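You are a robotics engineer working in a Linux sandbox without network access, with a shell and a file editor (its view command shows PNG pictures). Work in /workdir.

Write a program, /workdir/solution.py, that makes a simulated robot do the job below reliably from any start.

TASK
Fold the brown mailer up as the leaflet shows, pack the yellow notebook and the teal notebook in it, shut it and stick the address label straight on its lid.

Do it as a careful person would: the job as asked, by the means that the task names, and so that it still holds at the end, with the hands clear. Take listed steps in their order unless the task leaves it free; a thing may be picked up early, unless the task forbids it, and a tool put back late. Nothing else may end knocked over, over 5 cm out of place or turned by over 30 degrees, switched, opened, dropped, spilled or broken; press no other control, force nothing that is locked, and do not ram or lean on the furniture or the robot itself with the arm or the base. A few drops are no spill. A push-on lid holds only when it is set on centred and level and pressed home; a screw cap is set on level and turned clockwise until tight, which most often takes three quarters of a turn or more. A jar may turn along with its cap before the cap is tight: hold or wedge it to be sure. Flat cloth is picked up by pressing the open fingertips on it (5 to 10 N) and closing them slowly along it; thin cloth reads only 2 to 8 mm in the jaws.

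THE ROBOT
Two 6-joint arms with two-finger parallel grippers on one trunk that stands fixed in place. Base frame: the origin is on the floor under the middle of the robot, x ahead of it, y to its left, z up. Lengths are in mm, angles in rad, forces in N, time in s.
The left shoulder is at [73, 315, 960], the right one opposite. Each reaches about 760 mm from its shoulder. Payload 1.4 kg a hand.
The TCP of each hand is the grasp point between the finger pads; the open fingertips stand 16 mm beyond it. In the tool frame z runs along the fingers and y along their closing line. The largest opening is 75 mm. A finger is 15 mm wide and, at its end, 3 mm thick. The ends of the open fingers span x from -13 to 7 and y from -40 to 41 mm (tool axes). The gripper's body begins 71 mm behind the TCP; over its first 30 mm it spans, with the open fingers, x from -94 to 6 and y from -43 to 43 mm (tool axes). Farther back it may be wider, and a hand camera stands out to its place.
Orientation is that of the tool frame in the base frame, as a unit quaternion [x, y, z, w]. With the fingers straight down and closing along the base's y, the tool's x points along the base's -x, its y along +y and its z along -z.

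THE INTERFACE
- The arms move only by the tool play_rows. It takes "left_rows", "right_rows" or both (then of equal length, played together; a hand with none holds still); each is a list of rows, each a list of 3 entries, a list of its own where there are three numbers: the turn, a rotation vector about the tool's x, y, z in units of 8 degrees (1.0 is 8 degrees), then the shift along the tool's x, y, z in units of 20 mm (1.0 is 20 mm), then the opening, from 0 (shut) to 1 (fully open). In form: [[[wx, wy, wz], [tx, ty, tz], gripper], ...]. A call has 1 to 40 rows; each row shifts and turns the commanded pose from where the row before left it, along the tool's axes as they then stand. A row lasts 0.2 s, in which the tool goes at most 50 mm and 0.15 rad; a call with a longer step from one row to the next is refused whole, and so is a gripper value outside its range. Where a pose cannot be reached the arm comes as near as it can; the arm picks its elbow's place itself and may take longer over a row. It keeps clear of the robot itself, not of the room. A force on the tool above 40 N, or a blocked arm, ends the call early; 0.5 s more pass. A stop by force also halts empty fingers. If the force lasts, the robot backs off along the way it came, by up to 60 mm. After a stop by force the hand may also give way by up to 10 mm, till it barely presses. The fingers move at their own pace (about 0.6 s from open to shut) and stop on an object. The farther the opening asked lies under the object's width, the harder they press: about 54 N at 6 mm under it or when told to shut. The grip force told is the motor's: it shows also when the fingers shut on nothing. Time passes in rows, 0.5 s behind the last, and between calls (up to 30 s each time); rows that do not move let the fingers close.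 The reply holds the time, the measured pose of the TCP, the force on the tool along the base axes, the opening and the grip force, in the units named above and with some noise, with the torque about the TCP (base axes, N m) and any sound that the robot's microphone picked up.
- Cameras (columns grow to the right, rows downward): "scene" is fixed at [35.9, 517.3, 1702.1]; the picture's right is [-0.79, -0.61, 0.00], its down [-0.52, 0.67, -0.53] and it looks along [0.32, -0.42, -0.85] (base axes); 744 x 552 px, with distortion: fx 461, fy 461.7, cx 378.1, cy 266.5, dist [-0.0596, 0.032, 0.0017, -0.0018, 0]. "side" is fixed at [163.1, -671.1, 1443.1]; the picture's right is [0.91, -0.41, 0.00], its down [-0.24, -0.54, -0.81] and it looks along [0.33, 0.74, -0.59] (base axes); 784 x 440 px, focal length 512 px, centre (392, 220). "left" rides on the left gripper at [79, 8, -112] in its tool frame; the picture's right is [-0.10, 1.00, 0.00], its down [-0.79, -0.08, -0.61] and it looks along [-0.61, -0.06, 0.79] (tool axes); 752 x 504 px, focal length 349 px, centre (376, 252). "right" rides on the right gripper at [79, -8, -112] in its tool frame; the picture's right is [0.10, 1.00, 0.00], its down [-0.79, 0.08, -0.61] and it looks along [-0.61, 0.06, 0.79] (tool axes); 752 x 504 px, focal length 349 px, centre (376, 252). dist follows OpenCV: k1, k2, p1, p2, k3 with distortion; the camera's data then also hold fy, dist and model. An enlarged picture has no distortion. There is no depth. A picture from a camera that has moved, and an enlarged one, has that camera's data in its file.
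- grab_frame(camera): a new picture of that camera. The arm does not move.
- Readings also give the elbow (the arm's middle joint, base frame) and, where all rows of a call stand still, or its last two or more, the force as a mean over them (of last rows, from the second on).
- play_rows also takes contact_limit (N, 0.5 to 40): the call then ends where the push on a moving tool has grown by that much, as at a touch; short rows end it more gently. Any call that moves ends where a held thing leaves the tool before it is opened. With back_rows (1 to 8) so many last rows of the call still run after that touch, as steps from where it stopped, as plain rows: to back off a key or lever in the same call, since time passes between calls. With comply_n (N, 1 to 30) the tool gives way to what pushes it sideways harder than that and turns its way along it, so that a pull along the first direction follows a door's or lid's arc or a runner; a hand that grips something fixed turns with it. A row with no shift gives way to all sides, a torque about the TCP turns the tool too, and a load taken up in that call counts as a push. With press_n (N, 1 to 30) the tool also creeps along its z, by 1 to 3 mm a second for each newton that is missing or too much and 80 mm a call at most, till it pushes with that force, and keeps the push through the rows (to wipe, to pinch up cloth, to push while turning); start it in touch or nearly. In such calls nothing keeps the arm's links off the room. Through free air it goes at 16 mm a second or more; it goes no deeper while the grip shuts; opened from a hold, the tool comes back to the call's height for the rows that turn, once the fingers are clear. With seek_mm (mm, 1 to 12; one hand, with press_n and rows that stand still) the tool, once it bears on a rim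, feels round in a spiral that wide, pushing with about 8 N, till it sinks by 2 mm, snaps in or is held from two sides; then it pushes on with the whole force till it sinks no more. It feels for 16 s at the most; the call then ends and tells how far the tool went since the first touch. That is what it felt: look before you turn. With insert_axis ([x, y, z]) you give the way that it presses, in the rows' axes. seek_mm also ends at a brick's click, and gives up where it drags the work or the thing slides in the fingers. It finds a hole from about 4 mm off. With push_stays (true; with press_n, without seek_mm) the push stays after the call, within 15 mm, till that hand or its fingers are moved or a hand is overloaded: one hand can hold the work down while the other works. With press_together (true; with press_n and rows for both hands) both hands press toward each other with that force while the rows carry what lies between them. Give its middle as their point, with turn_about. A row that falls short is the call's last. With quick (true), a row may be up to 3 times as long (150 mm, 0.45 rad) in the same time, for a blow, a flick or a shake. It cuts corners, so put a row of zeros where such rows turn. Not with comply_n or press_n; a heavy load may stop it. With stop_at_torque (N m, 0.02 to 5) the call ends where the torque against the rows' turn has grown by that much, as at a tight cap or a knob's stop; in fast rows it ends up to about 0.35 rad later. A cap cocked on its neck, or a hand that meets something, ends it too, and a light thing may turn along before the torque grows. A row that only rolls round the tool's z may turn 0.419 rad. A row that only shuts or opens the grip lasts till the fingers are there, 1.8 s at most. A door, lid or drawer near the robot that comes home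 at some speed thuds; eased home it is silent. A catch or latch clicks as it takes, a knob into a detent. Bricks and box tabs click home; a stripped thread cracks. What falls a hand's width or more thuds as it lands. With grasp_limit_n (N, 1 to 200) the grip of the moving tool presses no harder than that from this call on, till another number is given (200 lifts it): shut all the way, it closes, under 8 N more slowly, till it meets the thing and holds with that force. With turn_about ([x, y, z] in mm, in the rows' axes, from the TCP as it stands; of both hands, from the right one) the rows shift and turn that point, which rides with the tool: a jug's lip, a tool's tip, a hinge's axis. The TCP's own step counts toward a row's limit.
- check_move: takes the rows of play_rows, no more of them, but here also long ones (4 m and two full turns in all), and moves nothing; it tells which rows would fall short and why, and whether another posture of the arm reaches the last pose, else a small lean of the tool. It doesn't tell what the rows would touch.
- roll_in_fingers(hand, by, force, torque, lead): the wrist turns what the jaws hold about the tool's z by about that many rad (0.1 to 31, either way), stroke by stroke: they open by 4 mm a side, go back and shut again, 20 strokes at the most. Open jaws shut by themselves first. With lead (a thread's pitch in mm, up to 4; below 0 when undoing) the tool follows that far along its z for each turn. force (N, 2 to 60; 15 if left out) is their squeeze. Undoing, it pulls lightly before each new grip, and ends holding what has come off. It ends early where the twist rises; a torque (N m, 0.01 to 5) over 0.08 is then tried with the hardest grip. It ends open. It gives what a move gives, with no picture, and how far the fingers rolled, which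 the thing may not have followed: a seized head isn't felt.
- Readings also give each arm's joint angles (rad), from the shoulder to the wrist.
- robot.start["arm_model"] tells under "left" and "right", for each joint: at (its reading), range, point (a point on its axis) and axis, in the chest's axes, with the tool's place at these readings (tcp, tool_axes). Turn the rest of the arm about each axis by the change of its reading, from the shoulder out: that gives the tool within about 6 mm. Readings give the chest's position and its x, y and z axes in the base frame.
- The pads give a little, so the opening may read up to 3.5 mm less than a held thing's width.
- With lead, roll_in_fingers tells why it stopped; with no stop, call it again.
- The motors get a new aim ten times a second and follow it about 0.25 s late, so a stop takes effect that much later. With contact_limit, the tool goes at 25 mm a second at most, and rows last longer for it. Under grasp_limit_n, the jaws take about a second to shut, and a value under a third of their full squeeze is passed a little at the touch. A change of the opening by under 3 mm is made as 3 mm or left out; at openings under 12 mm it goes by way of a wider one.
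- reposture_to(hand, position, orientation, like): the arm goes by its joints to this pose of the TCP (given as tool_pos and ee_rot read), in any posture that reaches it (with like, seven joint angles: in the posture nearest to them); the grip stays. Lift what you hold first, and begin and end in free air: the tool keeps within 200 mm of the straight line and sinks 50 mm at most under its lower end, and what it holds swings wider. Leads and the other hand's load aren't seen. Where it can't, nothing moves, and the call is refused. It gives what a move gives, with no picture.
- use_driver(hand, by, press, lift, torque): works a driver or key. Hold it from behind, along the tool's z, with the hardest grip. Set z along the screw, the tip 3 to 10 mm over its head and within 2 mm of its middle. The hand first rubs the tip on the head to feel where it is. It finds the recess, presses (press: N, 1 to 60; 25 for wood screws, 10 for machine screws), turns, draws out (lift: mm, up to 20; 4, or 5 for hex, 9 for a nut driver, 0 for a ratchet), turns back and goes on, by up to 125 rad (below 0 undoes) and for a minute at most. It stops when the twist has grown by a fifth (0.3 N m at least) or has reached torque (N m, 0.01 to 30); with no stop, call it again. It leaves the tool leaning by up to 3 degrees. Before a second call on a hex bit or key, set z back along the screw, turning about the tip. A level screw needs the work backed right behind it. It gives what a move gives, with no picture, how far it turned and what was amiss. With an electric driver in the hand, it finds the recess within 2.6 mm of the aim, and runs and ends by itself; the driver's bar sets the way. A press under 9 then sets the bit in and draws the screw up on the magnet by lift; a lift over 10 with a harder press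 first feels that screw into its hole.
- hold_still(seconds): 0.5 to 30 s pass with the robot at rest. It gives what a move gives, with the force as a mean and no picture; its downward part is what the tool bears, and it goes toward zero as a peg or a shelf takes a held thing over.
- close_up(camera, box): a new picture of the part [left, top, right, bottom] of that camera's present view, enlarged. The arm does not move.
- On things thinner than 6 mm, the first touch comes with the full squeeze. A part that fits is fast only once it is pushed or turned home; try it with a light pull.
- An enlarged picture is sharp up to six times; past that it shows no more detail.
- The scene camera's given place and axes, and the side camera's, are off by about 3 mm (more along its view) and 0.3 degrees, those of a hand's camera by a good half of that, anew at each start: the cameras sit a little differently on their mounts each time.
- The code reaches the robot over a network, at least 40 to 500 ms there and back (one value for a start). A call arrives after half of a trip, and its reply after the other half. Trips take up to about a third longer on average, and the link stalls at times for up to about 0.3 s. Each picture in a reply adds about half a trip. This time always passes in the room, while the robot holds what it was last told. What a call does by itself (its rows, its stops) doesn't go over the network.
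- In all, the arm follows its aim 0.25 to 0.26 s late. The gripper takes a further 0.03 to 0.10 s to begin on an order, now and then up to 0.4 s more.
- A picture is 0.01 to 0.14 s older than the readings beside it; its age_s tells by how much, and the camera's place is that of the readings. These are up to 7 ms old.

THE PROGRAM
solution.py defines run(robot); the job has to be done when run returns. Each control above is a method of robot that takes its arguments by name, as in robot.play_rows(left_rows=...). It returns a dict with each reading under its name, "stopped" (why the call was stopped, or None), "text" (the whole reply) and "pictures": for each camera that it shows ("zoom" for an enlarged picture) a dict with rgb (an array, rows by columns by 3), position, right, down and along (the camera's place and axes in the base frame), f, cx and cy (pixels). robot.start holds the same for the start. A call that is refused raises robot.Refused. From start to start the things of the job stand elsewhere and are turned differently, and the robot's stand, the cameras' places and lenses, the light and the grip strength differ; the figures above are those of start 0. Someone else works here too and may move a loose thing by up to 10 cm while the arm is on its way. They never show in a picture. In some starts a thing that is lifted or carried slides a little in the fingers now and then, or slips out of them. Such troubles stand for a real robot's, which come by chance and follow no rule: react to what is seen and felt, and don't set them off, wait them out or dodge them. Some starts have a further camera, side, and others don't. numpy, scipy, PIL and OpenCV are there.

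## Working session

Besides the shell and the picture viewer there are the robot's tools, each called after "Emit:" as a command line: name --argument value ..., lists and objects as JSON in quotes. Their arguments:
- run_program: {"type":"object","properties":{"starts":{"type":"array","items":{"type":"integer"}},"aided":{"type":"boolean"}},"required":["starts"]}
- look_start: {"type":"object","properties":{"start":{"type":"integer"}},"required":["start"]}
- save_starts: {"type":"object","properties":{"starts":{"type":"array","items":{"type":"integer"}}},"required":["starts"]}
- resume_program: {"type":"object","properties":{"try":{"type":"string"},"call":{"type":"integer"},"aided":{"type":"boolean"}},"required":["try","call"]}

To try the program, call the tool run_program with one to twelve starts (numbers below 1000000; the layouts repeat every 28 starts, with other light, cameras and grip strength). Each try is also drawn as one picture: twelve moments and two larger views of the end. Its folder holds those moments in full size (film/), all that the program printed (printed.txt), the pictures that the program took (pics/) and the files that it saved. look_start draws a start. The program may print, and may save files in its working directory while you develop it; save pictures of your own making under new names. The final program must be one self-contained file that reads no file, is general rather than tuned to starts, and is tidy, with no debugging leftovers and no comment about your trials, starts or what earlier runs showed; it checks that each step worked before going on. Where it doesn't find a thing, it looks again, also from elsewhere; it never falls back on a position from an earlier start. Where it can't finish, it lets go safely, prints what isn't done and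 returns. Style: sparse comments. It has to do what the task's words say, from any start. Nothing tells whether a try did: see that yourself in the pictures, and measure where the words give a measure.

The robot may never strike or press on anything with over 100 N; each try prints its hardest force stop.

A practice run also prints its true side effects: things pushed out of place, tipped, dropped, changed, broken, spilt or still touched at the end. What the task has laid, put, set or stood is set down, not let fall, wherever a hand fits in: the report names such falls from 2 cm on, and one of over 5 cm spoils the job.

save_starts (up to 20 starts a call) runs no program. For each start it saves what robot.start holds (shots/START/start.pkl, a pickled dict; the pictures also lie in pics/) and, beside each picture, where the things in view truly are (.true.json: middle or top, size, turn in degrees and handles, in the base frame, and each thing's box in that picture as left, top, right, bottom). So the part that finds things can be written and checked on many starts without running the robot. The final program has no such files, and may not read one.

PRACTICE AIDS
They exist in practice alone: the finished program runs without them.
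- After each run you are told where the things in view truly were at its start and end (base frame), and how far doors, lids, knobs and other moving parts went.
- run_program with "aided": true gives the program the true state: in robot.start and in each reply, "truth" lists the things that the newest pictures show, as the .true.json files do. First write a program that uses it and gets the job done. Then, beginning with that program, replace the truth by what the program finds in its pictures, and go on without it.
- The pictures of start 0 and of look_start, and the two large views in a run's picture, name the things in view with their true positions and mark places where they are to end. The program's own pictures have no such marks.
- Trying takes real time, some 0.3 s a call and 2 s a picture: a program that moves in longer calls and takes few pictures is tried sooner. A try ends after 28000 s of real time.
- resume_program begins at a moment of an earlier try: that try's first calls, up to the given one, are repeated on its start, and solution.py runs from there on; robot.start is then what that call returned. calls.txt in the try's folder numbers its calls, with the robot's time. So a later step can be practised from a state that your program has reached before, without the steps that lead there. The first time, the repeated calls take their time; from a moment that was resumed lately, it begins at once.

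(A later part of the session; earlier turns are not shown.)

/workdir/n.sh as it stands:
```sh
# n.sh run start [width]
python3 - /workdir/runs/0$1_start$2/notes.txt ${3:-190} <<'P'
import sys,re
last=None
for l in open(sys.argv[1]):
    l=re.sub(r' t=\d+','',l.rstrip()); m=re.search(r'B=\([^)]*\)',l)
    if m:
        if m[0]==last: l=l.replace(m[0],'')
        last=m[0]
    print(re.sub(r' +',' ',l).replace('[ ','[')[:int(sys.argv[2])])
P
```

Emit:
run_program --starts '[13,20,27,0,12,21]' --aided true

```text
start 13: the program ran to its end; ended at 1494 s after 604 calls; force stops 0; side effects: none; picture: runs/066_start13/film.png
truly, at the start (base frame, mm): brown mailer middle [544.0, -162.0, 761.0], turned 109.0 degrees; yellow notebook middle [426.0, 253.0, 815.0], turned 180.0 degrees; brown mailer inside top [540.0, -163.0, 763.0], turned 109.0 degrees; teal notebook middle [421.0, 197.0, 815.0], turned 180.0 degrees; address label middle [545.0, -441.0, 835.0], turned -120.0 degrees; brown mailer right lid wing middle [345.0, -121.0, 761.0], turned to 0.0 degrees (shut 90.0, open 0.0); brown mailer right back ear middle [422.0, -75.0, 761.0], turned to 0.0 degrees (shut 90.0, open 0.0); sample holder middle [423.0, 225.0, 776.0], turned -95.0 degrees; brown mailer right inner wall middle [485.0, 5.0, 761.0], turned to 0.0 degrees (shut 90.0, open 0.0); brown mailer right wall top middle [494.0, -20.0, 761.0], turned to 0.0 degrees (shut 90.0, open 0.0); brown mailer right outer wall middle [503.0, -46.0, 761.0], turned to 0.0 degrees (shut 90.0, open 0.0); brown mailer left lid wing middle [414.0, -318.0, 761.0], turned to 0.0 degrees (shut 90.0, open 0.0); brown mailer tuck flap middle [305.0, -246.0, 761.0], turned to -0.0 degrees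 (shut 90.0, open 0.0); brown mailer lid middle [382.0, -219.0, 761.0], turned to 0.0 degrees (shut 90.0, open 0.0); brown mailer back wall middle [462.0, -190.0, 761.0], turned to 0.0 degrees (shut 90.0, open 0.0); brown mailer right front ear middle [583.0, -18.0, 761.0], turned to -0.0 degrees (shut 90.0, open 0.0)
truly, at the end (base frame, mm): brown mailer middle [432.0, -16.0, 761.0], turned -88.0 degrees; yellow notebook middle [442.0, -20.0, 774.0], turned 2.0 degrees; brown mailer inside top [436.0, -16.0, 763.0], turned -88.0 degrees; teal notebook middle [443.0, -22.0, 767.0], turned 2.0 degrees; address label middle [545.0, -441.0, 835.0], turned -120.0 degrees; brown mailer right lid wing middle [435.0, -102.0, 832.0], turned to 92.0 degrees (shut 90.0, open 0.0); brown mailer tuck flap middle [378.0, -18.0, 867.0], turned to 72.7 degrees (shut 90.0, open 0.0); brown mailer lid middle [444.0, -15.0, 845.0], turned to 53.8 degrees (shut 90.0, open 0.0); brown mailer right wall top middle [435.0, -111.0, 810.0], turned to 80.2 degrees (shut 90.0, open 0.0); brown mailer right inner wall middle [435.0, -107.0, 787.0], turned to 98.8 degrees (shut 90.0, open 0.0); brown mailer right front ear middle [400.0, -112.0, 784.0], turned to 89.6 degrees (shut 90.0, open 0.0); brown mailer right outer wall middle [435.0, -114.0, 786.0], turned to 89.5 degrees (shut 90.0, open 0.0); brown mailer right back ear middle [470.0, -110.0, 784.0], turned to 89.6 degrees (shut 90.0, open 0.0); brown mailer front wall middle [370.0, -18.0, 785.0], turned to 90.6 degrees (shut 90.0, open 0.0); brown mailer back wall middle [494.0, -14.0, 786.0], turned to 91.1 degrees (shut 90.0, open 0.0); brown mailer left lid wing middle [429.0, 71.0, 832.0], turned to 91.5 degrees (shut 90.0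, open 0.0)
truly, parts that move: brown mailer right lid wing turns from 90 (shut) to 0 (open) degrees: 0 at the start, 0 to 154.9 on the way, 92 at the end; brown mailer right back ear turns from 90 (shut) to 0 (open) degrees: 0 at the start, -24.6 to 142.6 on the way, 89.6 at the end; brown mailer right inner wall turns from 90 (shut) to 0 (open) degrees: 0 at the start, -0.2 to 110.1 on the way, 98.8 at the end; brown mailer right wall top turns from 90 (shut) to 0 (open) degrees: 0 at the start, -0.3 to 97.8 on the way, 80.2 at the end; brown mailer right outer wall turns from 90 (shut) to 0 (open) degrees: 0 at the start, 0 to 90.7 on the way, 89.5 at the end; brown mailer left lid wing turns from 90 (shut) to 0 (open) degrees: 0 at the start, -0.2 to 153.7 on the way, 91.5 at the end; brown mailer tuck flap turns from 90 (shut) to 0 (open) degrees: -0 at the start, -1.2 to 132.2 on the way, 72.7 at the end; brown mailer lid turns from 90 (shut) to 0 (open) degrees: 0 at the start, -2.1 to 86.8 on the way, 53.8 at the end

start 20: the program ran to its end; ended at 1540 s after 558 calls; force stops 0; side effects: none; picture: runs/066_start20/film.png
truly, at the start (base frame, mm): brown mailer middle [528.0, -68.0, 761.0], turned 47.0 degrees; yellow notebook middle [546.0, 218.0, 815.0], turned 0.0 degrees; brown mailer inside top [526.0, -66.0, 763.0], turned 47.0 degrees; teal notebook middle [564.0, 165.0, 815.0], turned 0.0 degrees; address label middle [490.0, -404.0, 835.0], turned -121.0 degrees; brown mailer left back ear middle [383.0, -100.0, 761.0], turned to 0.0 degrees (shut 90.0, open 0.0); brown mailer left lid wing middle [330.0, -27.0, 761.0], turned to 0.0 degrees (shut 90.0, open 0.0); brown mailer left inner wall middle [408.0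, -198.0, 761.0], turned to 0.0 degrees (shut 90.0, open 0.0); brown mailer tuck flap middle [343.0, 104.0, 761.0], turned to 0.0 degrees (shut 90.0, open 0.0); brown mailer left wall top middle [427.0, -178.0, 761.0], turned to 0.0 degrees (shut 90.0, open 0.0); brown mailer left outer wall middle [445.0, -158.0, 761.0], turned to 0.0 degrees (shut 90.0, open 0.0); brown mailer lid middle [403.0, 48.0, 761.0], turned to -0.0 degrees (shut 90.0, open 0.0); brown mailer back wall middle [465.0, -9.0, 761.0], turned to -0.0 degrees (shut 90.0, open 0.0); brown mailer left front ear middle [508.0, -216.0, 761.0], turned to -0.0 degrees (shut 90.0, open 0.0); brown mailer right lid wing middle [472.0, 126.0, 761.0], turned to 0.0 degrees (shut 90.0, open 0.0); brown mailer front wall middle [592.0, -127.0, 761.0], turned to 0.0 degrees (shut 90.0, open 0.0)
truly, at the end (base frame, mm): brown mailer middle [445.0, -8.0, 761.0], turned -91.0 degrees; yellow notebook middle [455.0, -12.0, 774.0], turned -1.0 degrees; brown mailer inside top [449.0, -8.0, 763.0], turned -91.0 degrees; teal notebook middle [455.0, -13.0, 767.0], turned -1.0 degrees; address label middle [490.0, -404.0, 835.0], turned -121.0 degrees; brown mailer right lid wing middle [444.0, -95.0, 832.0], turned to 91.4 degrees (shut 90.0, open 0.0); brown mailer right wall top middle [444.0, -104.0, 810.0], turned to 79.4 degrees (shut 90.0, open 0.0); brown mailer right front ear middle [409.0, -103.0, 784.0], turned to 89.6 degrees (shut 90.0, open 0.0); brown mailer right outer wall middle [444.0, -107.0, 786.0], turned to 89.5 degrees (shut 90.0, open 0.0); brown mailer right inner wall middle [444.0, -100.0, 787.0], turned to 99.6 degrees (shut 90.0, open 0.0); brown mailer right back ear middle [479.0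, -104.0, 784.0], turned to 89.6 degrees (shut 90.0, open 0.0); brown mailer tuck flap middle [391.0, -8.0, 866.0], turned to 73.7 degrees (shut 90.0, open 0.0); brown mailer lid middle [457.0, -9.0, 844.0], turned to 53.9 degrees (shut 90.0, open 0.0); brown mailer front wall middle [383.0, -8.0, 785.0], turned to 90.6 degrees (shut 90.0, open 0.0); brown mailer back wall middle [507.0, -9.0, 786.0], turned to 91.1 degrees (shut 90.0, open 0.0); brown mailer left lid wing middle [446.0, 79.0, 832.0], turned to 87.1 degrees (shut 90.0, open 0.0)
truly, parts that move: brown mailer left back ear turns from 90 (shut) to 0 (open) degrees: 0 at the start, -17.9 to 146.3 on the way, 89.6 at the end; brown mailer left lid wing turns from 90 (shut) to 0 (open) degrees: 0 at the start, 0 to 153.5 on the way, 87.1 at the end; brown mailer left inner wall turns from 90 (shut) to 0 (open) degrees: 0 at the start, 0 to 110.4 on the way, 98.9 at the end; brown mailer tuck flap turns from 90 (shut) to 0 (open) degrees: 0 at the start, -0.5 to 131.6 on the way, 73.7 at the end; brown mailer left wall top turns from 90 (shut) to 0 (open) degrees: 0 at the start, 0 to 98.9 on the way, 80.1 at the end; brown mailer left outer wall turns from 90 (shut) to 0 (open) degrees: 0 at the start, 0 to 90.6 on the way, 89.5 at the end; brown mailer lid turns from 90 (shut) to 0 (open) degrees: -0 at the start, -1.7 to 86.6 on the way, 53.9 at the end; brown mailer back wall turns from 90 (shut) to 0 (open) degrees: -0 at the start, -0 to 142.4 on the way, 91.1 at the end

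start 27: the program ran to its end; ended at 497 s after 192 calls; force stops 0; side effects: none; picture: runs/066_start27/film.png
truly, at the start (base frame, mm): brown mailer middle [442.0, -94.0, 761.0], turned 66.0 degrees; yellow notebook middle [582.0, 235.0, 815.0], turned 180.0 degrees; brown mailer inside top [439.0, -92.0, 763.0], turned 66.0 degrees; teal notebook middle [589.0, 180.0, 815.0], turned 180.0 degrees; address label middle [461.0, -432.0, 835.0], turned -128.0 degrees; brown mailer left back ear middle [315.0, -172.0, 761.0], turned to 0.0 degrees (shut 90.0, open 0.0); brown mailer right lid wing middle [325.0, 71.0, 761.0], turned to 0.0 degrees (shut 90.0, open 0.0); brown mailer left lid wing middle [241.0, -120.0, 761.0], turned to 0.0 degrees (shut 90.0, open 0.0); brown mailer tuck flap middle [211.0, 8.0, 761.0], turned to -0.0 degrees (shut 90.0, open 0.0); brown mailer lid middle [285.0, -25.0, 761.0], turned to -0.0 degrees (shut 90.0, open 0.0); brown mailer left outer wall middle [393.0, -206.0, 761.0], turned to 0.0 degrees (shut 90.0, open 0.0); brown mailer left wall top middle [382.0, -231.0, 761.0], turned to 0.0 degrees (shut 90.0, open 0.0); brown mailer back wall middle [363.0, -59.0, 761.0], turned to -0.0 degrees (shut 90.0, open 0.0); brown mailer left inner wall middle [371.0, -256.0, 761.0], turned to 0.0 degrees (shut 90.0, open 0.0); brown mailer right back ear middle [413.0, 52.0, 761.0], turned to 0.0 degrees (shut 90.0, open 0.0); brown mailer left front ear middle [471.0, -240.0, 761.0], turned to -0.0 degrees (shut 90.0, open 0.0)
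truly, at the end (base frame, mm): brown mailer middle [405.0, -157.0, 761.0], turned -49.0 degrees; yellow notebook middle [582.0, 235.0, 815.0], turned 180.0 degrees; brown mailer inside top [408.0, -155.0, 763.0], turned -49.0 degrees; teal notebook middle [589.0, 180.0, 815.0], turned 180.0 degrees; address label middle [461.0, -432.0, 835.0], turned -128.0 degrees; brown mailer front wall middle [340.0, -213.0, 768.0], turned to 14.7 degrees (shut 90.0, open 0.0); brown mailer right outer wall middle [485.0, -250.0, 762.0], turned to 0.8 degrees (shut 90.0, open 0.0); brown mailer back wall middle [466.0, -105.0, 778.0], turned to 43.1 degrees (shut 90.0, open 0.0); brown mailer right front ear middle [421.0, -305.0, 768.0], turned to 0.5 degrees (shut 90.0, open 0.0); brown mailer lid middle [513.0, -64.0, 835.0], turned to -1.1 degrees (shut 90.0, open 0.0); brown mailer right lid wing middle [583.0, -142.0, 837.0], turned to 0.0 degrees (shut 90.0, open 0.0); brown mailer left front ear middle [261.0, -120.0, 767.0], turned to -0.2 degrees (shut 90.0, open 0.0); brown mailer right back ear middle [545.0, -198.0, 778.0], turned to 1.2 degrees (shut 90.0, open 0.0); brown mailer right wall top middle [503.0, -271.0, 762.0], turned to 0.9 degrees (shut 90.0, open 0.0); brown mailer left inner wall middle [290.0, -23.0, 762.0], turned to -0.2 degrees (shut 90.0, open 0.0); brown mailer left wall top middle [307.0, -44.0, 762.0], turned to -0.3 degrees (shut 90.0, open 0.0)
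truly, parts that move: brown mailer left back ear turns from 90 (shut) to 0 (open) degrees: 0 at the start, -0.6 to 0.1 on the way, -0.6 at the end; brown mailer right lid wing turns from 90 (shut) to 0 (open) degrees: 0 at the start, 0 to 0 on the way, 0 at the end; brown mailer left lid wing turns from 90 (shut) to 0 (open) degrees: 0 at the start, 0 to 0 on the way, -0 at the end; brown mailer tuck flap turns from 90 (shut) to 0 (open) degrees: -0 at the start, -0 to 3.2 on the way, 1.3 at the end; brown mailer lid turns from 90 (shut) to 0 (open) degrees: -0 at the start, -1.1 to 14.8 on the way, -1.1 at the end; brown mailer left outer wall turns from 90 (shut) to 0 (open) degrees: 0 at the start, 0 to 0.4 on the way, 0.4 at the end; brown mailer left wall top turns from 90 (shut) to 0 (open) degrees: 0 at the start, -0.3 to 0 on the way, -0.3 at the end; brown mailer back wall turns from 90 (shut) to 0 (open) degrees: -0 at the start, -0 to 108.7 on the way, 43.1 at the end

start 0: the program ran to its end; ended at 1374 s after 542 calls; force stops 0; side effects: none; picture: runs/066_start0/film.png
truly, at the start (base frame, mm): brown mailer middle [456.0, 115.0, 761.0], turned -112.0 degrees; yellow notebook middle [471.0, 447.0, 815.0], turned 0.0 degrees; brown mailer inside top [459.0, 114.0, 763.0], turned -112.0 degrees; teal notebook middle [454.0, 394.0, 815.0], turned 0.0 degrees; address label middle [429.0, -273.0, 835.0], turned -84.0 degrees; brown mailer right front ear middle [331.0, 34.0, 761.0], turned to -0.0 degrees (shut 90.0, open 0.0); brown mailer right inner wall middle [389.0, -49.0, 761.0], turned to 0.0 degrees (shut 90.0, open 0.0); brown mailer right wall top middle [399.0, -24.0, 761.0], turned to 0.0 degrees (shut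 90.0, open 0.0); brown mailer right outer wall middle [409.0, 2.0, 761.0], turned to 0.0 degrees (shut 90.0, open 0.0); brown mailer front wall middle [376.0, 148.0, 761.0], turned to 0.0 degrees (shut 90.0, open 0.0); brown mailer right back ear middle [489.0, -30.0, 761.0], turned to 0.0 degrees (shut 90.0, open 0.0); sample holder middle [463.0, 421.0, 776.0], turned -107.0 degrees; brown mailer back wall middle [536.0, 83.0, 761.0], turned to -0.0 degrees (shut 90.0, open 0.0); label feeder middle [469.0, -269.0, 797.0], turned -84.0 degrees; brown mailer right lid wing middle [578.0, -47.0, 761.0], turned to 0.0 degrees (shut 90.0, open 0.0); brown mailer left front ear middle [423.0, 261.0, 761.0], turned to -0.0 degrees (shut 90.0, open 0.0)
truly, at the end (base frame, mm): brown mailer middle [409.0, -11.0, 761.0], turned -90.0 degrees; brown mailer inside top [413.0, -11.0, 763.0], turned -90.0 degrees; address label middle [411.0, -14.0, 809.0], turned -90.0 degrees; sample holder middle [462.0, 416.0, 776.0], turned -106.0 degrees; label feeder middle [469.0, -269.0, 797.0], turned -84.0 degrees; brown mailer right wall top middle [409.0, -106.0, 810.0], turned to 82.4 degrees (shut 90.0, open 0.0); brown mailer right front ear middle [373.0, -106.0, 785.0], turned to 89.5 degrees (shut 90.0, open 0.0); brown mailer right outer wall middle [409.0, -109.0, 786.0], turned to 89.5 degrees (shut 90.0, open 0.0); brown mailer right inner wall middle [409.0, -102.0, 787.0], turned to 96.6 degrees (shut 90.0, open 0.0); brown mailer left wall top middle [409.0, 84.0, 810.0], turned to 83.1 degrees (shut 90.0, open 0.0); brown mailer right lid wing middle [407.0, -97.0, 790.0], turned to 91.9 degrees (shut 90.0, open 0.0); brown mailer left outer wall middle [409.0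, 88.0, 786.0], turned to 89.4 degrees (shut 90.0, open 0.0); brown mailer left inner wall middle [409.0, 81.0, 787.0], turned to 96.0 degrees (shut 90.0, open 0.0); brown mailer left lid wing middle [407.0, 76.0, 790.0], turned to 91.4 degrees (shut 90.0, open 0.0); brown mailer front wall middle [346.0, -11.0, 785.0], turned to 89.2 degrees (shut 90.0, open 0.0); brown mailer tuck flap middle [349.0, -11.0, 784.0], turned to 88.6 degrees (shut 90.0, open 0.0)
truly, parts that move: brown mailer right front ear turns from 90 (shut) to 0 (open) degrees: -0 at the start, -24.6 to 142.1 on the way, 89.5 at the end; brown mailer right inner wall turns from 90 (shut) to 0 (open) degrees: 0 at the start, 0 to 110.2 on the way, 96.6 at the end; brown mailer right wall top turns from 90 (shut) to 0 (open) degrees: 0 at the start, -0.1 to 98.3 on the way, 82.4 at the end; brown mailer right outer wall turns from 90 (shut) to 0 (open) degrees: 0 at the start, -0.8 to 90.6 on the way, 89.5 at the end; brown mailer front wall turns from 90 (shut) to 0 (open) degrees: 0 at the start, 0 to 144.9 on the way, 89.2 at the end; brown mailer right back ear turns from 90 (shut) to 0 (open) degrees: 0 at the start, -26.6 to 148.3 on the way, 89.6 at the end; brown mailer back wall turns from 90 (shut) to 0 (open) degrees: -0 at the start, -0 to 145.6 on the way, 91.3 at the end; brown mailer right lid wing turns from 90 (shut) to 0 (open) degrees: 0 at the start, -1 to 154.3 on the way, 91.9 at the end

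start 12: the program ran to its end; ended at 1668 s after 620 calls; force stops 0; side effects: none; picture: runs/066_start12/film.png
truly, at the start (base frame, mm): brown mailer middle [425.0, -58.0, 761.0], turned -9.0 degrees; yellow notebook middle [470.0, 321.0, 815.0], turned 0.0 degrees; brown mailer inside top [426.0, -54.0, 763.0], turned -9.0 degrees; teal notebook middle [471.0, 265.0, 815.0], turned 0.0 degrees; address label middle [393.0, -377.0, 835.0], turned -82.0 degrees; brown mailer left front ear middle [292.0, -124.0, 761.0], turned to -0.0 degrees (shut 90.0, open 0.0); brown mailer left outer wall middle [304.0, -40.0, 761.0], turned to 0.0 degrees (shut 90.0, open 0.0); brown mailer left wall top middle [277.0, -35.0, 761.0], turned to 0.0 degrees (shut 90.0, open 0.0); brown mailer front wall middle [412.0, -143.0, 761.0], turned to 0.0 degrees (shut 90.0, open 0.0); brown mailer left inner wall middle [251.0, -31.0, 761.0], turned to 0.0 degrees (shut 90.0, open 0.0); brown mailer left back ear middle [317.0, 45.0, 761.0], turned to 0.0 degrees (shut 90.0, open 0.0); brown mailer left lid wing middle [348.0, 130.0, 761.0], turned to 0.0 degrees (shut 90.0, open 0.0); brown mailer back wall middle [438.0, 28.0, 761.0], turned to -0.0 degrees (shut 90.0, open 0.0); brown mailer right front ear middle [533.0, -161.0, 761.0], turned to -0.0 degrees (shut 90.0, open 0.0); brown mailer right outer wall middle [546.0, -76.0, 761.0], turned to 0.0 degrees (shut 90.0, open 0.0); brown mailer lid middle [451.0, 112.0, 761.0], turned to -0.0 degrees (shut 90.0, open 0.0)
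truly, at the end (base frame, mm): brown mailer middle [414.0, -48.0, 761.0], turned -91.0 degrees; yellow notebook middle [470.0, 321.0, 815.0], turned 0.0 degrees; brown mailer inside top [418.0, -48.0, 763.0], turned -91.0 degrees; teal notebook middle [471.0, 265.0, 815.0], turned 0.0 degrees; address label middle [393.0, -377.0, 835.0], turned -82.0 degrees; brown mailer left lid wing middle [478.0, 55.0, 873.0], turned to 0.0 degrees (shut 90.0, open 0.0); brown mailer tuck flap middle [476.0, -49.0, 952.0], turned to 1.2 degrees (shut 90.0, open 0.0); brown mailer lid middle [477.0, -49.0, 870.0], turned to 0.5 degrees (shut 90.0, open 0.0); brown mailer left back ear middle [451.0, 44.0, 785.0], turned to 94.6 degrees (shut 90.0, open 0.0); brown mailer left front ear middle [374.0, 66.0, 784.0], turned to 48.2 degrees (shut 90.0, open 0.0); brown mailer left wall top middle [416.0, 102.0, 762.0], turned to 2.3 degrees (shut 90.0, open 0.0); brown mailer left inner wall middle [417.0, 128.0, 762.0], turned to -1.2 degrees (shut 90.0, open 0.0); label feeder middle [433.0, -371.0, 797.0], turned -82.0 degrees; brown mailer left outer wall middle [416.0, 74.0, 762.0], turned to 0.0 degrees (shut 90.0, open 0.0); brown mailer back wall middle [476.0, -49.0, 786.0], turned to 89.6 degrees (shut 90.0, open 0.0); brown mailer front wall middle [352.0, -47.0, 785.0], turned to 91.0 degrees (shut 90.0, open 0.0)
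truly, parts that move: brown mailer left front ear turns from 90 (shut) to 0 (open) degrees: -0 at the start, -14.7 to 145 on the way, 48.2 at the end; brown mailer left outer wall turns from 90 (shut) to 0 (open) degrees: 0 at the start, 0 to 0.4 on the way, 0 at the end; brown mailer left wall top turns from 90 (shut) to 0 (open) degrees: 0 at the start, -0.1 to 2.3 on the way, 2.3 at the end; brown mailer front wall turns from 90 (shut) to 0 (open) degrees: 0 at the start, 0 to 141.5 on the way, 91 at the end; brown mailer left inner wall turns from 90 (shut) to 0 (open) degrees: 0 at the start, -1.8 to 0.1 on the way, -1.2 at the end; brown mailer left back ear turns from 90 (shut) to 0 (open) degrees: 0 at the start, -25.4 to 161.1 on the way, 94.6 at the end; brown mailer left lid wing turns from 90 (shut) to 0 (open) degrees: 0 at the start, 0 to 0.1 on the way, 0 at the end; brown mailer back wall turns from 90 (shut) to 0 (open) degrees: -0 at the start, -0 to 145.2 on the way, 89.6 at the end

start 21: the program ran to its end; ended at 2297 s after 755 calls; force stops 0; side effects: none; picture: runs/066_start21/film.png
truly, at the start (base frame, mm): brown mailer middle [340.0, -13.0, 761.0], turned -104.0 degrees; yellow notebook middle [358.0, 367.0, 815.0], turned 180.0 degrees; brown mailer inside top [344.0, -14.0, 763.0], turned -104.0 degrees; teal notebook middle [385.0, 318.0, 815.0], turned 180.0 degrees; address label middle [489.0, -255.0, 835.0], turned -76.0 degrees; brown mailer left front ear middle [287.0, 127.0, 762.0], turned to -0.0 degrees (shut 90.0, open 0.0); brown mailer left wall top middle [377.0, 132.0, 761.0], turned to 0.0 degrees (shut 90.0, open 0.0); brown mailer left inner wall middle [383.0, 159.0, 761.0],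 turned to 0.0 degrees (shut 90.0, open 0.0); brown mailer left outer wall middle [370.0, 106.0, 762.0], turned to -0.0 degrees (shut 90.0, open 0.0); brown mailer front wall middle [256.0, 8.0, 762.0], turned to 0.0 degrees (shut 90.0, open 0.0); brown mailer right front ear middle [227.0, -110.0, 761.0], turned to 0.0 degrees (shut 90.0, open 0.0); brown mailer right outer wall middle [310.0, -131.0, 761.0], turned to 0.0 degrees (shut 90.0, open 0.0); brown mailer right wall top middle [303.0, -158.0, 761.0], turned to 0.0 degrees (shut 90.0, open 0.0); brown mailer left back ear middle [453.0, 85.0, 761.0], turned to 0.0 degrees (shut 90.0, open 0.0); sample holder middle [371.0, 343.0, 776.0], turned -61.0 degrees; brown mailer right inner wall middle [296.0, -184.0, 761.0], turned to 0.0 degrees (shut 90.0, open 0.0)
truly, at the end (base frame, mm): brown mailer middle [375.0, 42.0, 761.0], turned -71.0 degrees; yellow notebook middle [358.0, 367.0, 815.0], turned 180.0 degrees; brown mailer inside top [379.0, 44.0, 763.0], turned -71.0 degrees; teal notebook middle [385.0, 318.0, 815.0], turned 180.0 degrees; address label middle [489.0, -255.0, 835.0], turned -76.0 degrees; brown mailer right lid wing middle [466.0, -30.0, 874.0], turned to 47.5 degrees (shut 90.0, open 0.0); brown mailer tuck flap middle [454.0, 70.0, 951.0], turned to 1.1 degrees (shut 90.0, open 0.0); brown mailer right front ear middle [368.0, -81.0, 787.0], turned to 45.9 degrees (shut 90.0, open 0.0); brown mailer lid middle [445.0, 67.0, 870.0], turned to 0.0 degrees (shut 90.0, open 0.0); brown mailer front wall middle [312.0, 20.0, 785.0], turned to 79.7 degrees (shut 90.0, open 0.0); brown mailer right outer wall middle [416.0, -73.0, 762.0], turned to 0.1 degrees (shut 90.0, open 0.0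); brown mailer right wall top middle [425.0, -99.0, 762.0], turned to -0.1 degrees (shut 90.0, open 0.0); brown mailer right back ear middle [477.0, -51.0, 784.0], turned to -0.2 degrees (shut 90.0, open 0.0); brown mailer right inner wall middle [434.0, -124.0, 762.0], turned to -0.1 degrees (shut 90.0, open 0.0); sample holder middle [371.0, 343.0, 776.0], turned -61.0 degrees; brown mailer back wall middle [437.0, 64.0, 786.0], turned to 83.6 degrees (shut 90.0, open 0.0)
truly, parts that move: brown mailer left front ear turns from 90 (shut) to 0 (open) degrees: -0 at the start, -1.1 to -0 on the way, -1 at the end; brown mailer left wall top turns from 90 (shut) to 0 (open) degrees: 0 at the start, 0 to 0 on the way, -0 at the end; brown mailer left inner wall turns from 90 (shut) to 0 (open) degrees: 0 at the start, 0 to 0 on the way, -0 at the end; brown mailer left outer wall turns from 90 (shut) to 0 (open) degrees: -0 at the start, -0 to 1.3 on the way, 0.6 at the end; brown mailer front wall turns from 90 (shut) to 0 (open) degrees: 0 at the start, 0 to 134.8 on the way, 79.7 at the end; brown mailer right front ear turns from 90 (shut) to 0 (open) degrees: 0 at the start, -1.1 to 45.9 on the way, 45.9 at the end; brown mailer right outer wall turns from 90 (shut) to 0 (open) degrees: 0 at the start, 0 to 0.2 on the way, 0.1 at the end; brown mailer right wall top turns from 90 (shut) to 0 (open) degrees: 0 at the start, -0.1 to 0 on the way, -0.1 at the end
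```

```bash
cd /workdir; for s in 13 20 27 0 12 21; do echo "#### $s"; grep -E "^==|Trying|STUCK|OVERRIDE|Trace|Error|Not done" runs/066_start$s/notes.txt | sed -E 's/ real=.*//' | cut -c1-130 | awk '/^==/{printf "%s; ", substr($0,4); next}{print "\n  " $0}' | cut -c1-900; echo; done
```

```text
#### 13
find the things 0 #0 t=0; lift the front wall 0 #65 t=125; fold the back wall 0 #147 t=352; fold the front wall 0 #190 t=458; 
  Trying again to fold the front wall: stopped in row 14 (left hand): the arm was blocked (hand on something outside); the commanded
fold the front wall 1 #204 t=501; fold a side wall 0 #233 t=570; fold a side wall 0 #320 t=792; pack the teal notebook 0 #387 t=966; pack the yellow notebook 0 #421 t=1044; fold a wing of the lid 0 #445 t=1094; fold a wing of the lid 0 #474 t=1183; bend the tuck flap 0 #503 t=1264; fold the tuck flap 0 #522 t=1314; shut the lid 0 #534 t=1350; shut the lid 1 #559 t=1406; 
  Trying again to shut the lid: the tuck flap has slipped out of the fingers.
shut the lid 2 #574 t=1436; 
  Trying again to shut the lid: the tuck flap has slipped out of the fingers.
shut the lid 3 #590 t=1469; 
  Trying again to shut the lid: no hand reaches the mailer.
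shut the lid 4 #597 t=1482; 
  Trying again to shut the lid: no hand reaches the mailer.

  STUCK could not shut the lid

#### 20
find the things 0 #0 t=0; lift the front wall 0 #69 t=155; fold the back wall 0 #103 t=274; fold the front wall 0 #145 t=386; fold a side wall 0 #174 t=464; fold a side wall 0 #248 t=673; pack the teal notebook 0 #313 t=863; pack the yellow notebook 0 #349 t=972; fold a wing of the lid 0 #372 t=1029; fold a wing of the lid 0 #402 t=1122; bend the tuck flap 0 #440 t=1228; fold the tuck flap 0 #459 t=1285; shut the lid 0 #470 t=1320; shut the lid 1 #494 t=1385; 
  Trying again to shut the lid: the tuck flap has slipped out of the fingers.
shut the lid 2 #510 t=1424; 
  Trying again to shut the lid: the tuck flap has slipped out of the fingers.
shut the lid 3 #526 t=1462; 
  Trying again to shut the lid: the tuck flap has slipped out of the fingers.
shut the lid 4 #542 t=1499; 
  Trying again to shut the lid: the tuck flap has slipped out of the fingers.

  STUCK could not shut the lid

#### 27
find the things 0 #0 t=0; lift the front wall 0 #69 t=138; fold the back wall 0 #135 t=337; 
  STUCK the mailer is not in sight

#### 0
find the things 0 #0 t=0; lift the front wall 0 #66 t=131; fold the back wall 0 #102 t=251; fold the front wall 0 #157 t=392; fold a side wall 0 #186 t=458; fold a side wall 0 #261 t=654; 
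  look q=0.90 n=412 lesi err: x+1.4 fearL-89.6 OVERRIDE #286 B=(406.9,-10.3,-89.0) fearL=88
pack the teal notebook 0 #326 t=821; pack the yellow notebook 0 #349 t=870; fold a wing of the lid 0 #373 t=921; fold a wing of the lid 0 #403 t=1004; bend the tuck flap 0 #432 t=1087; fold the tuck flap 0 #451 t=1139; shut the lid 0 #462 t=1170; 
  look q=0.84 n=246 leri err: y+1.3 back+2.4 lid-13.1 OVERRIDE #490 B=(409.8,-10.5,-89.3) 
stick the label on 0 #491 t=1236; smooth the label down 0 #528 t=1330; END 0 #542 t=1374; 

#### 12
find the things 0 #0 t=0; lift the front wall 0 #65 t=125; fold the back wall 0 #107 t=249; fold the front wall 0 #162 t=378; fold a side wall 0 #191 t=442; 
  look q=0.82 n=484 lesc err: y+1.4 topR+2.2 fearL+14.3 OVERRIDE #280 B=(369.5,3.6,-32.7) 
fold a side wall 0 #354 t=855; 
  Trying again to fold a side wall: an ear does not stay in.
fold a side wall 1 #409 t=1032; 
  Trying again to fold a side wall: an ear does not stay in.
fold a side wall 2 #455 t=1179; 
  Trying again to fold a side wall: an ear does not stay in.
fold a side wall 3 #503 t=1329; 
  Trying again to fold a side wall: an ear does not stay in.
fold a side wall 4 #548 t=1475; 
  Trying again to fold a side wall: a side flap does not come up.

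  look q=0.89 n=534 lesc err: y-1.2 fearL+33.5 topL-2.6 OVERRIDE #620 B=(410.4,-45.7,-90.6) 

  STUCK could not fold a side wall

#### 21
find the things 0 #0 t=0; lift the front wall 0 #67 t=144; fold the back wall 0 #166 t=447; fold the front wall 0 #306 t=806; fold the front wall 1 #411 t=1117; fold the front wall 2 #434 t=1184; fold a side wall 0 #482 t=1338; 
  Trying again to fold a side wall: an ear does not stay in.
fold a side wall 1 #566 t=1616; 
  Trying again to fold a side wall: an ear does not stay in.
fold a side wall 2 #611 t=1782; 
  look q=0.86 n=525 risi err: x+1.5 y+1.8 wingR-47.0 OVERRIDE #637 B=(414.7,66.4,-72.2) 

  Trying again to fold a side wall: an ear does not stay in.
fold a side wall 3 #656 t=1946; 
  Trying again to fold a side wall: an ear does not stay in.
fold a side wall 4 #710 t=2132; 
  Trying again to fold a side wall: an ear does not stay in.

  STUCK could not fold a side wall
```

```bash
cd /workdir; for s in 13 20 0; do echo "#### $s"; bash n.sh 66 $s 150 | sed -n '/== fold the tuck flap 0/,/== shut the lid 2\|== stick/p' | grep -v resync; done
```

```text
#### 13
== fold the tuck flap 0 #522 real=1407 cpu=107
settle [406.6 -18.8 -90.5] 5 -> None -5 1
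glance 113/128 y-1.1 tuck-3.0
arc #526 tuck=109 lid=9 |r e=[1.6 -11.3 -10.6] F=[0.3 1. -5.5] w=37
arc #527 tuck=132 lid=5 |r e=[1.1 -6.9 2. ] F=[-1.5 1.8 -6.3] w=22
look q=0.86 n=500 lesi err: x+1.5 back+1.9 lid-3.2 #533 B=(406.6,-19.2,-90.2) tuck=73 lid=-0
== shut the lid 0 #534 real=1441 cpu=108
settle [408. -19.6 -90.5] 5 -> None -5 1
glance 76/94 x-0.9
lid 12 #539 B=(406.4,-19.1,-90.0) tuck=97 lid=14 back=92 |r e=[3.6 1.4 -7.2] F=[-0.2 -0.6 -3.2] w=43
lid 28 #540 tuck=101 lid=18 |r e=[2.9 11. 2.2] F=[-1.1 -1. -5.2] w=43
lid 44 #541 tuck=91 lid=46 |r e=[1.8 -0.4 -3.7] F=[0.3 -0.1 -2.3] w=40
pinch 0.8 #542 B=(406.0,-19.1,-90.1) tuck=98 lid=50 |r e=[2.4 -5. -7.6] F=[0.5 0.2 -1.3] w=34
pinch 1.0 #543 B=(406.1,-19.0,-90.5) tuck=96 lid=51 |r e=[2.8 -9.5 -6.8] F=[0.4 1.4 -2.5] w=28
pinch 2.9 #544 B=(410.5,-18.9,-89.7) tuck=97 lid=52 |r e=[3.9 -10.1 -6.7] F=[-0.1 1.4 -2.5] w=21
lid 55 1.8 #545 B=(411.0,-18.9,-89.8) lid=62 |r e=[3.1 -7.9 -5.4] F=[0.1 1.9 -1.9] w=20
lid 65 1.2 #546 B=(414.2,-18.8,-89.5) tuck=94 lid=69 |r e=[2. -3.7 -1.3] F=[-0.1 1.3 -2.1] w=20
lid 76 6.4 #547 B=(420.2,-16.7,-89.5) |r e=[-0.9 4.5 14.7] F=[-1. 3.2 -7.1] w=21
free 77 38 #548 B=(421.2,-16.7,-89.5) tuck=73 lid=80 |r e=[-0.4 -0.9 -5. ] F=[0.9 -2.6 0.5] w=24
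free 78 25 #549 lid=82 |r e=[0.2 -1.1 -6.5] F=[0.6 -1.9 0.7] w=28
free 80 10 #550 tuck=69 lid=83 |r e=[0. -0.5 -5.4] F=[0.5 -0.6 -0.4] w=31
free 86 -5 #551 tuck=59 lid=85 |r e=[0. 0.5 0.2] F=[-0.3 -0.4 -4.4] w=34
free 91 -10 #552 tuck=51 |r e=[-0.4 1.1 7.8] F=[-0.6 -0.3 -9. ] w=33
pressed #554 tuck=39 lid=87 |r e=[-0.2 0.9 5.3] F=[-0.4 -0.2 -14.1] w=33
look q=0.79 n=284 risi err: y-1.2 #559 B=(421.2,-16.6,-89.5) tuck=58 lid=54
== shut the lid 1 #559 real=1515 cpu=110
settle [421.8 -17.8 -89.6] 10 -> None 0 1
lid 56 #562 tuck=64 lid=65 |r e=[4.4 -3.6 -10.6] F=[0.2 -0.2 -0.4] w=46
lid 59 #563 B=(421.2,-16.7,-89.5) lid=69 |r e=[3.9 -4.8 -11.5] F=[0.5 -0.4 0.4] w=44
lid 62 #564 lid=72 |r e=[4.3 -5.2 -11.1] F=[0.3 -0.4 -0.2] w=44
pinch 0.1 #565 tuck=68 lid=75 |r e=[5.8 -10.9 -14.2] F=[0.4 0.5 0.2] w=35
pinch 1.2 #566 B=(422.9,-16.6,-89.2) tuck=71 |r e=[6.8 -12.2 -15.8] F=[0.2 0.5 0.1] w=26
pinch 0.0 #567 B=(425.7,-16.7,-88.6) lid=76 |r e=[7. -12.3 -16. ] F=[0.4 0.1 0.8] w=23
Trying again to shut the lid: the tuck flap has slipped out of the fingers.
look q=0.84 n=186 lesi err: #574 B=(425.5,-16.6,-88.7) lid=54
== shut the lid 2 #574 real=1546 cpu=111
#### 20
== fold the tuck flap 0 #459 real=1312 cpu=76
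settle [431.8 -6.8 -92.7] 4 -> None -6 1
glance 111/124 y-3.1
arc #462 tuck=109 lid=10 |r e=[1. -15. -13.] F=[0.7 0.7 -4.2] w=36
arc #463 tuck=131 lid=7 |r e=[-0.2 -10. 1. ] F=[-0.7 1.8 -5.9] w=21
look q=0.86 n=446 risi err: lid-2.9 #469 B=(431.5,-7.5,-92.6) tuck=74 lid=0
== shut the lid 0 #470 real=1345 cpu=77
settle [431.5 -7.6 -92.8] 4 -> None -6 1
glance 73/93 front-2.2
lid 13 #474 B=(431.6,-7.6,-92.7) tuck=100 lid=11 |r e=[3.4 -3.8 -10.6] F=[0. -0.5 -1.9] w=41
lid 28 #475 lid=21 |r e=[2.5 7.2 -0.8] F=[-0.3 -1.2 -3.3] w=41
lid 44 #476 tuck=91 lid=45 |r e=[0.5 1.4 -2.2] F=[0.3 -0.5 -2.2] w=41
pinch 0.7 #477 tuck=92 lid=49 |r e=[1.8 -4.6 -6.4] F=[0.1 0.5 -2.3] w=35
pinch 0.2 #478 B=(432.3,-7.6,-92.6) wingL=87 lid=51 |r e=[2. -8.6 -7.1] F=[0.5 0.4 -1.2] w=27
pinch 1.3 #479 B=(434.5,-7.4,-92.1) lid=53 |r e=[3.1 -11.3 -6.6] F=[-0.1 1.6 -2.7] w=20
lid 55 0.1 #480 B=(435.0,-7.4,-92.2) tuck=88 lid=60 |r e=[1.5 -8.4 -3.8] F=[-0.2 2. -3.3] w=23
lid 65 1.1 #481 wingL=88 lid=71 |r e=[0.5 -7.8 -7. ] F=[0.4 1.4 -2.3] w=23
lid 76 1.5 #482 B=(436.6,-7.4,-92.1) tuck=85 lid=77 |r e=[1. -5.2 -2. ] F=[-0.6 3.5 -3.5] w=23
free 77 38 #483 tuck=74 lid=80 |r e=[0.1 -6.5 -5.9] F=[0.1 1. -2.5] w=23
free 78 25 #484 lid=82 |r e=[-0.2 -5.7 -6.4] F=[0.3 -0.2 -2. ] w=26
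free 80 10 #485 tuck=71 lid=83 |r e=[0.5 -4.8 -6.1] F=[0.1 -0.1 -1.8] w=29
free 86 -5 #486 tuck=61 lid=85 |r e=[-0.1 -2.8 0.7] F=[-0.1 -0.1 -3.7] w=32
free 91 -10 #487 tuck=54 |r e=[-0.4 -2.8 8. ] F=[-0.3 -0.1 -7.8] w=32
pressed #489 tuck=42 lid=87 front=92 |r e=[-0.5 -2.6 5.4] F=[-0.3 -0. -13.9] w=32
look q=0.80 n=262 lesi err: #494 B=(436.5,-7.5,-92.0) tuck=59 lid=54
== shut the lid 1 #494 real=1429 cpu=78
settle [437.2 -7.5 -92.3] 6 -> None -4 1
lid 57 #498 B=(436.5,-7.4,-92.1) tuck=65 lid=64 |r e=[2.4 -4.5 -11. ] F=[0.2 -0.4 -0.4] w=46
lid 60 #499 B=(436.6,-7.4,-92.1) lid=68 |r e=[3.2 -6. -11.2] F=[0.2 0.1 -0.9] w=44
lid 64 #500 lid=71 |r e=[3.4 -6.4 -10.8] F=[0.2 -0.1 -0.9] w=44
pinch 0.1 #501 tuck=69 lid=73 front=91 |r e=[4.3 -12.2 -12.9] F=[0.2 0.9 -1.5] w=35
pinch 0.1 #502 B=(437.5,-7.6,-91.9) tuck=72 |r e=[4.4 -13.5 -13.9] F=[-0. 1.8 -1.8] w=26
pinch 0.5 #503 B=(441.0,-7.6,-91.0) lid=74 |r e=[6.2 -12. -14.5] F=[-0.1 1.3 -0.7] w=23
Trying again to shut the lid: the tuck flap has slipped out of the fingers.
look q=0.80 n=298 lesi err: y+1.2 lid-2.4 #510 lid=54
== shut the lid 2 #510 real=1470 cpu=79
#### 0
== fold the tuck flap 0 #451 real=1218 cpu=69
settle [413.6 -9.2 -89.2] 6 -> None -4 1
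glance 119/127
arc #454 B=(411.9,-10.2,-89.0) lid=9 tuck=113 |r e=[3.4 -10.1 -9.8] F=[-0. 1.1 -6.2] w=38
arc #455 lid=2 tuck=135 |r e=[2.9 -1. 5.8] F=[-1.5 1.5 -7.4] w=22
look q=0.88 n=484 lesc err: x+1.7 tuck-1.9 #461 B=(412.0,-10.3,-88.9) lid=-1 tuck=75
== shut the lid 0 #462 real=1245 cpu=70
settle [413.8 -10.3 -89.1] 6 -> None -4 1
glance 72/95 y+0.9
lid 13 #467 B=(411.9,-10.2,-89.0) back=92 lid=11 tuck=103 |r e=[5.1 3.3 -5.3] F=[-0.4 -0.4 -4.3] w=41
lid 29 #468 lid=17 tuck=107 |r e=[4. 11. 1.8] F=[-0.8 -1. -5.3] w=41
lid 44 #469 lid=41 tuck=99 |r e=[2.8 3.3 0.9] F=[-0.1 -0.4 -4.6] w=41
pinch 2.1 #470 B=(411.7,-10.2,-89.0) lid=46 tuck=109 |r e=[3. -1.5 -4.9] F=[0.4 0. -2. ] w=34
 [471] stopped in r .. stopped in row 5 (right hand): the held thing left the tool; the commanded pose is now the measured one
pinch 4.2 #472 B=(410.6,-10.4,-89.3) lid=45 tuck=127 |r e=[3.2 -0.2 -4.5] F=[-0.2 -0.2 -2.2] w=26
 [473] stopped in r .. stopped in row 5 (right hand): the held thing left the tool; the commanded pose is now the measured one
pinch 2.9 #474 B=(410.0,-10.6,-89.2) tuck=134 |r e=[2.7 -2.3 -4.9] F=[0.2 -0.4 -1.3] w=22
lid 55 5.1 #475 lid=54 tuck=133 |r e=[2.8 -1.3 -1.6] F=[-0.2 0.2 -2.3] w=22
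lid 65 4.7 #476 B=(410.0,-10.5,-89.1) lid=65 tuck=132 |r e=[1.8 -1.4 -0.8] F=[-0.2 0.8 -2.9] w=22
lid 76 5.2 #477 lid=77 |r e=[2.1 -1.3 -1.6] F=[-0.2 0.6 -2.2] w=22
free 77 38 #478 B=(409.4,-10.2,-89.1) lid=78 tuck=121 |r e=[1.1 -1.9 -2.7] F=[-0.1 -0.3 -2.6] w=24
free 78 25 #479 lid=80 tuck=107 |r e=[1.6 -2.7 -4.6] F=[-0. -0.7 -1.6] w=26
free 80 10 #480 lid=82 tuck=97 |r e=[1.6 -1.4 -3.9] F=[-0.2 -0.5 -2.2] w=29
free 86 -5 #481 front=89 lid=89 tuck=91 |r e=[1.4 -0.3 -5.5] F=[-0.3 -0.5 -1.9] w=32
free 91 -10 #482 lid=91 tuck=89 |r e=[1.5 0.8 -0.1] F=[-0.5 -0.5 -4.5] w=32
pressed #484 |r e=[1.1 1.2 -0.4] F=[-0.4 -0.4 -11.6] w=32
look q=0.75 n=168 le unsure err: back+2.2 lid-6.9 #489 B=(409.8,-10.5,-89.3)
look q=0.84 n=246 leri err: y+1.3 back+2.4 lid-13.1 OVERRIDE #490 
== stick the label on 0 #491 real=1315 cpu=72
```

```bash
cd /workdir; bash n.sh 66 27 165 | sed -n '/== lift the front/,$p' | grep -v resync
```

```text
== lift the front wall 0 #69 real=118 cpu=14
settle [437.8 -93. 66.5] 9757 -> [400 -120 10] 18 16
glance 84/85 x+1.0 front-2.6
dragged 3.0 to [390.6 -126.7 -4.1] #74 B=(426.3,-140.9,49.1) |r e=[-4.2 4.7 -3.2] F=[-3.7 2.2 -9.9] w=75
look q=0.91 n=505 risi err: #78 B=(426.2,-141.0,49.1)
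settle [426.5 -140.1 49. ] 2557 -> [400 -135 10] 15 19
dragged 2.0 to [393.4 -133.7 0.3] #82 B=(416.1,-154.3,39.1) |r e=[-6.9 1.7 -2.5] F=[-3.8 1.5 -9.7] w=75
look q=0.90 n=434 risi err: x-2.0 #86 B=(415.3,-154.5,39.0)
settle [413.4 -155. 38.8] 1685 -> [385 -150 10] 14 22
dragged 1.0 to [377.9 -148.7 2.8] #89 B=(401.4,-160.9,32.4) |r e=[-6.2 3.7 -2.1] F=[-4.1 0.9 -9.6] w=75
look q=0.89 n=486 risc err: #93 B=(401.3,-160.7,32.6)
settle [401.9 -161.4 32.5] 218 -> [385 -150 10] 13 24
dragged 1.0 to [380.8 -147.1 4.4] #97 B=(391.4,-159.8,27.3) |r e=[-8.8 3.3 -2. ] F=[-3.9 0.7 -9.6] w=75
look q=0.91 n=556 risi err: x-1.7 y-1.1 #101 B=(390.9,-160.0,27.4)
settle [389.2 -161.2 27.2] 146 -> [385 -150 10] 13 26
dragged 1.0 to [383.9 -147.2 5.7] #105 B=(391.3,-157.6,22.8) |r e=[-7.1 1.4 -2.3] F=[-4.4 0.1 -9. ] w=75
look q=0.94 n=416 risi err: x-1.8 #109 B=(391.1,-157.9,23.1)
settle [389.3 -157.6 22.8] 44 -> [385 -150 10] 12 28
dragged 1.0 to [383.9 -148.1 6.8] #113 B=(389.4,-160.1,18.7) |r e=[-8. -0.4 -2.4] F=[-4.3 -0.2 -9.1] w=75
look q=0.95 n=553 risi err: x-1.3 y-1.5 #117 B=(388.9,-160.3,18.5)
settle [387.6 -161.8 18.5] 34 -> [385 -150 10] 12 30
dragged 1.0 to [384.3 -147.1 7.9] #121 B=(387.1,-154.4,16.0) |r e=[-8.6 1.5 -2. ] F=[-3.8 -0.4 -9.7] w=75
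look q=0.95 n=517 risc err: x+1.0 y+1.1 #125 B=(387.2,-154.7,16.0)
settle [388.2 -153.6 15.9] 14 -> None 4 32
fit left [78. 28.] -63.3
fit right [50. 28.] 20.0
pried 0.0 #129 B=(386.9,-154.5,15.9) front=15 |r e=[-1. 2.5 -6.5] F=[-0. 1.9 -18.1] w=53
look q=0.94 n=458 lesi err: #134 B=(386.3,-152.4,16.0)
== fold the back wall 0 #135 real=356 cpu=24
settle [385.6 -152.5 15.7] 15 -> None 5 2
fit right [-19.1 -35.5 102.1 51. 5.2] 17.0
glance 98/103 x-1.1
pried #144 B=(386.3,-153.2,16.0) lid=6 back=5 |l e=[2.8 -6.8 1.1] F=[0.1 -6.2 0.1] w=75
pried #148 B=(386.3,-154.4,16.0) lid=0 back=-0 |l e=[7.4 -23.3 4.3] F=[-0.3 0.3 -0.1] w=75
look q=0.93 n=402 lesi err: #153 
pried #157 B=(386.3,-154.7,16.0) lid=6 back=6 |l e=[0.2 -6. 1.5] F=[0.3 -5.9 1. ] w=75
pried #161 B=(386.1,-154.9,16.1) tuck=3 lid=15 back=24 |l e=[-0.1 -5.3 -1.6] F=[0.1 -2.7 0.2] w=75
look q=0.91 n=404 lesi err: x-1.0 tuck-2.1 #166 tuck=1 lid=-0 back=7
under #168 |l e=[-0.7 0.3 -0.7] F=[0.2 1.4 1.9] w=0 |r e=[-1.9 -3.8 -10. ] F=[-1. 0.9 -19.9] w=0
sweep 27 lag 0 rho 202/200 R 1.3 #169 lid=8 back=20
sweep 46 lag 0 rho 197/196 R 1.4 #170 tuck=3 lid=14 back=36
sweep 66 lag -0 rho 190/189 R 1.4 #171 back=56
sweep 87 lag -0 rho 172/168 R 1.3 #172 lid=12 back=78
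sweep 105 lag 0 rho 134/136 R 1.2 #173 B=(386.0,-154.9,16.0) tuck=2 lid=10 back=97
sweep 142 lag -141 rho 3/36 R 6.0 #175 lid=3 back=87
sweep 155 lag -122 rho 4/36 R 0.0 #176 
over #177 B=(386.0,-155.1,16.2) |l e=[-4.8 30.2 -18.9] F=[-0.8 -6.8 -1.9] w=0 |r e=[-2.7 -3.8 -10.4] F=[-1. 0.8 -19.7] w=0
look q=0.05 n=456 risi unsure err: x+65.2 y+63.5 yaw+20.5 front+35.0 back+42.9 lid-7.2 tuck+7.6 fearR+3.1 bearR+30.6 outerR+26.7 topR+12.8 innerR+29.2 wingR+32.1 out
look q=0.04 n=683 risiri unsure err: x-4.6 y+4.2 yaw+65.0 back+36.8 lid+7.2 bearL+18.3 wingL-2.1 #186 B=(402.4,-156.0,-48.7)
look q=0.04 n=731 siriri unsure err: x-20.4 y-4.3 yaw+65.1 back+39.2 bearR-11.2 topR-2.5 #188 B=(402.3,-156.1,-48.9)
look q=0.05 n=721 ririle unsure err: x+52.7 y+31.8 yaw+54.3 front-8.3 fearR+113.9 outerR+49.3 topR+44.2 fearL+8.5 bearL-24.3 outerL-5.1 topL+6.1 innerL+5.3 wingL-18.
look q=0.05 n=720 rileri unsure err: x+59.5 y+27.7 yaw+58.2 front-14.7 back+60.7 lid-23.9 fearR+126.0 bearR-11.2 outerR+72.5 wingR+18.9 fearL+16.2 innerL+3.2 #192 B=
STUCK the mailer is not in sight
```

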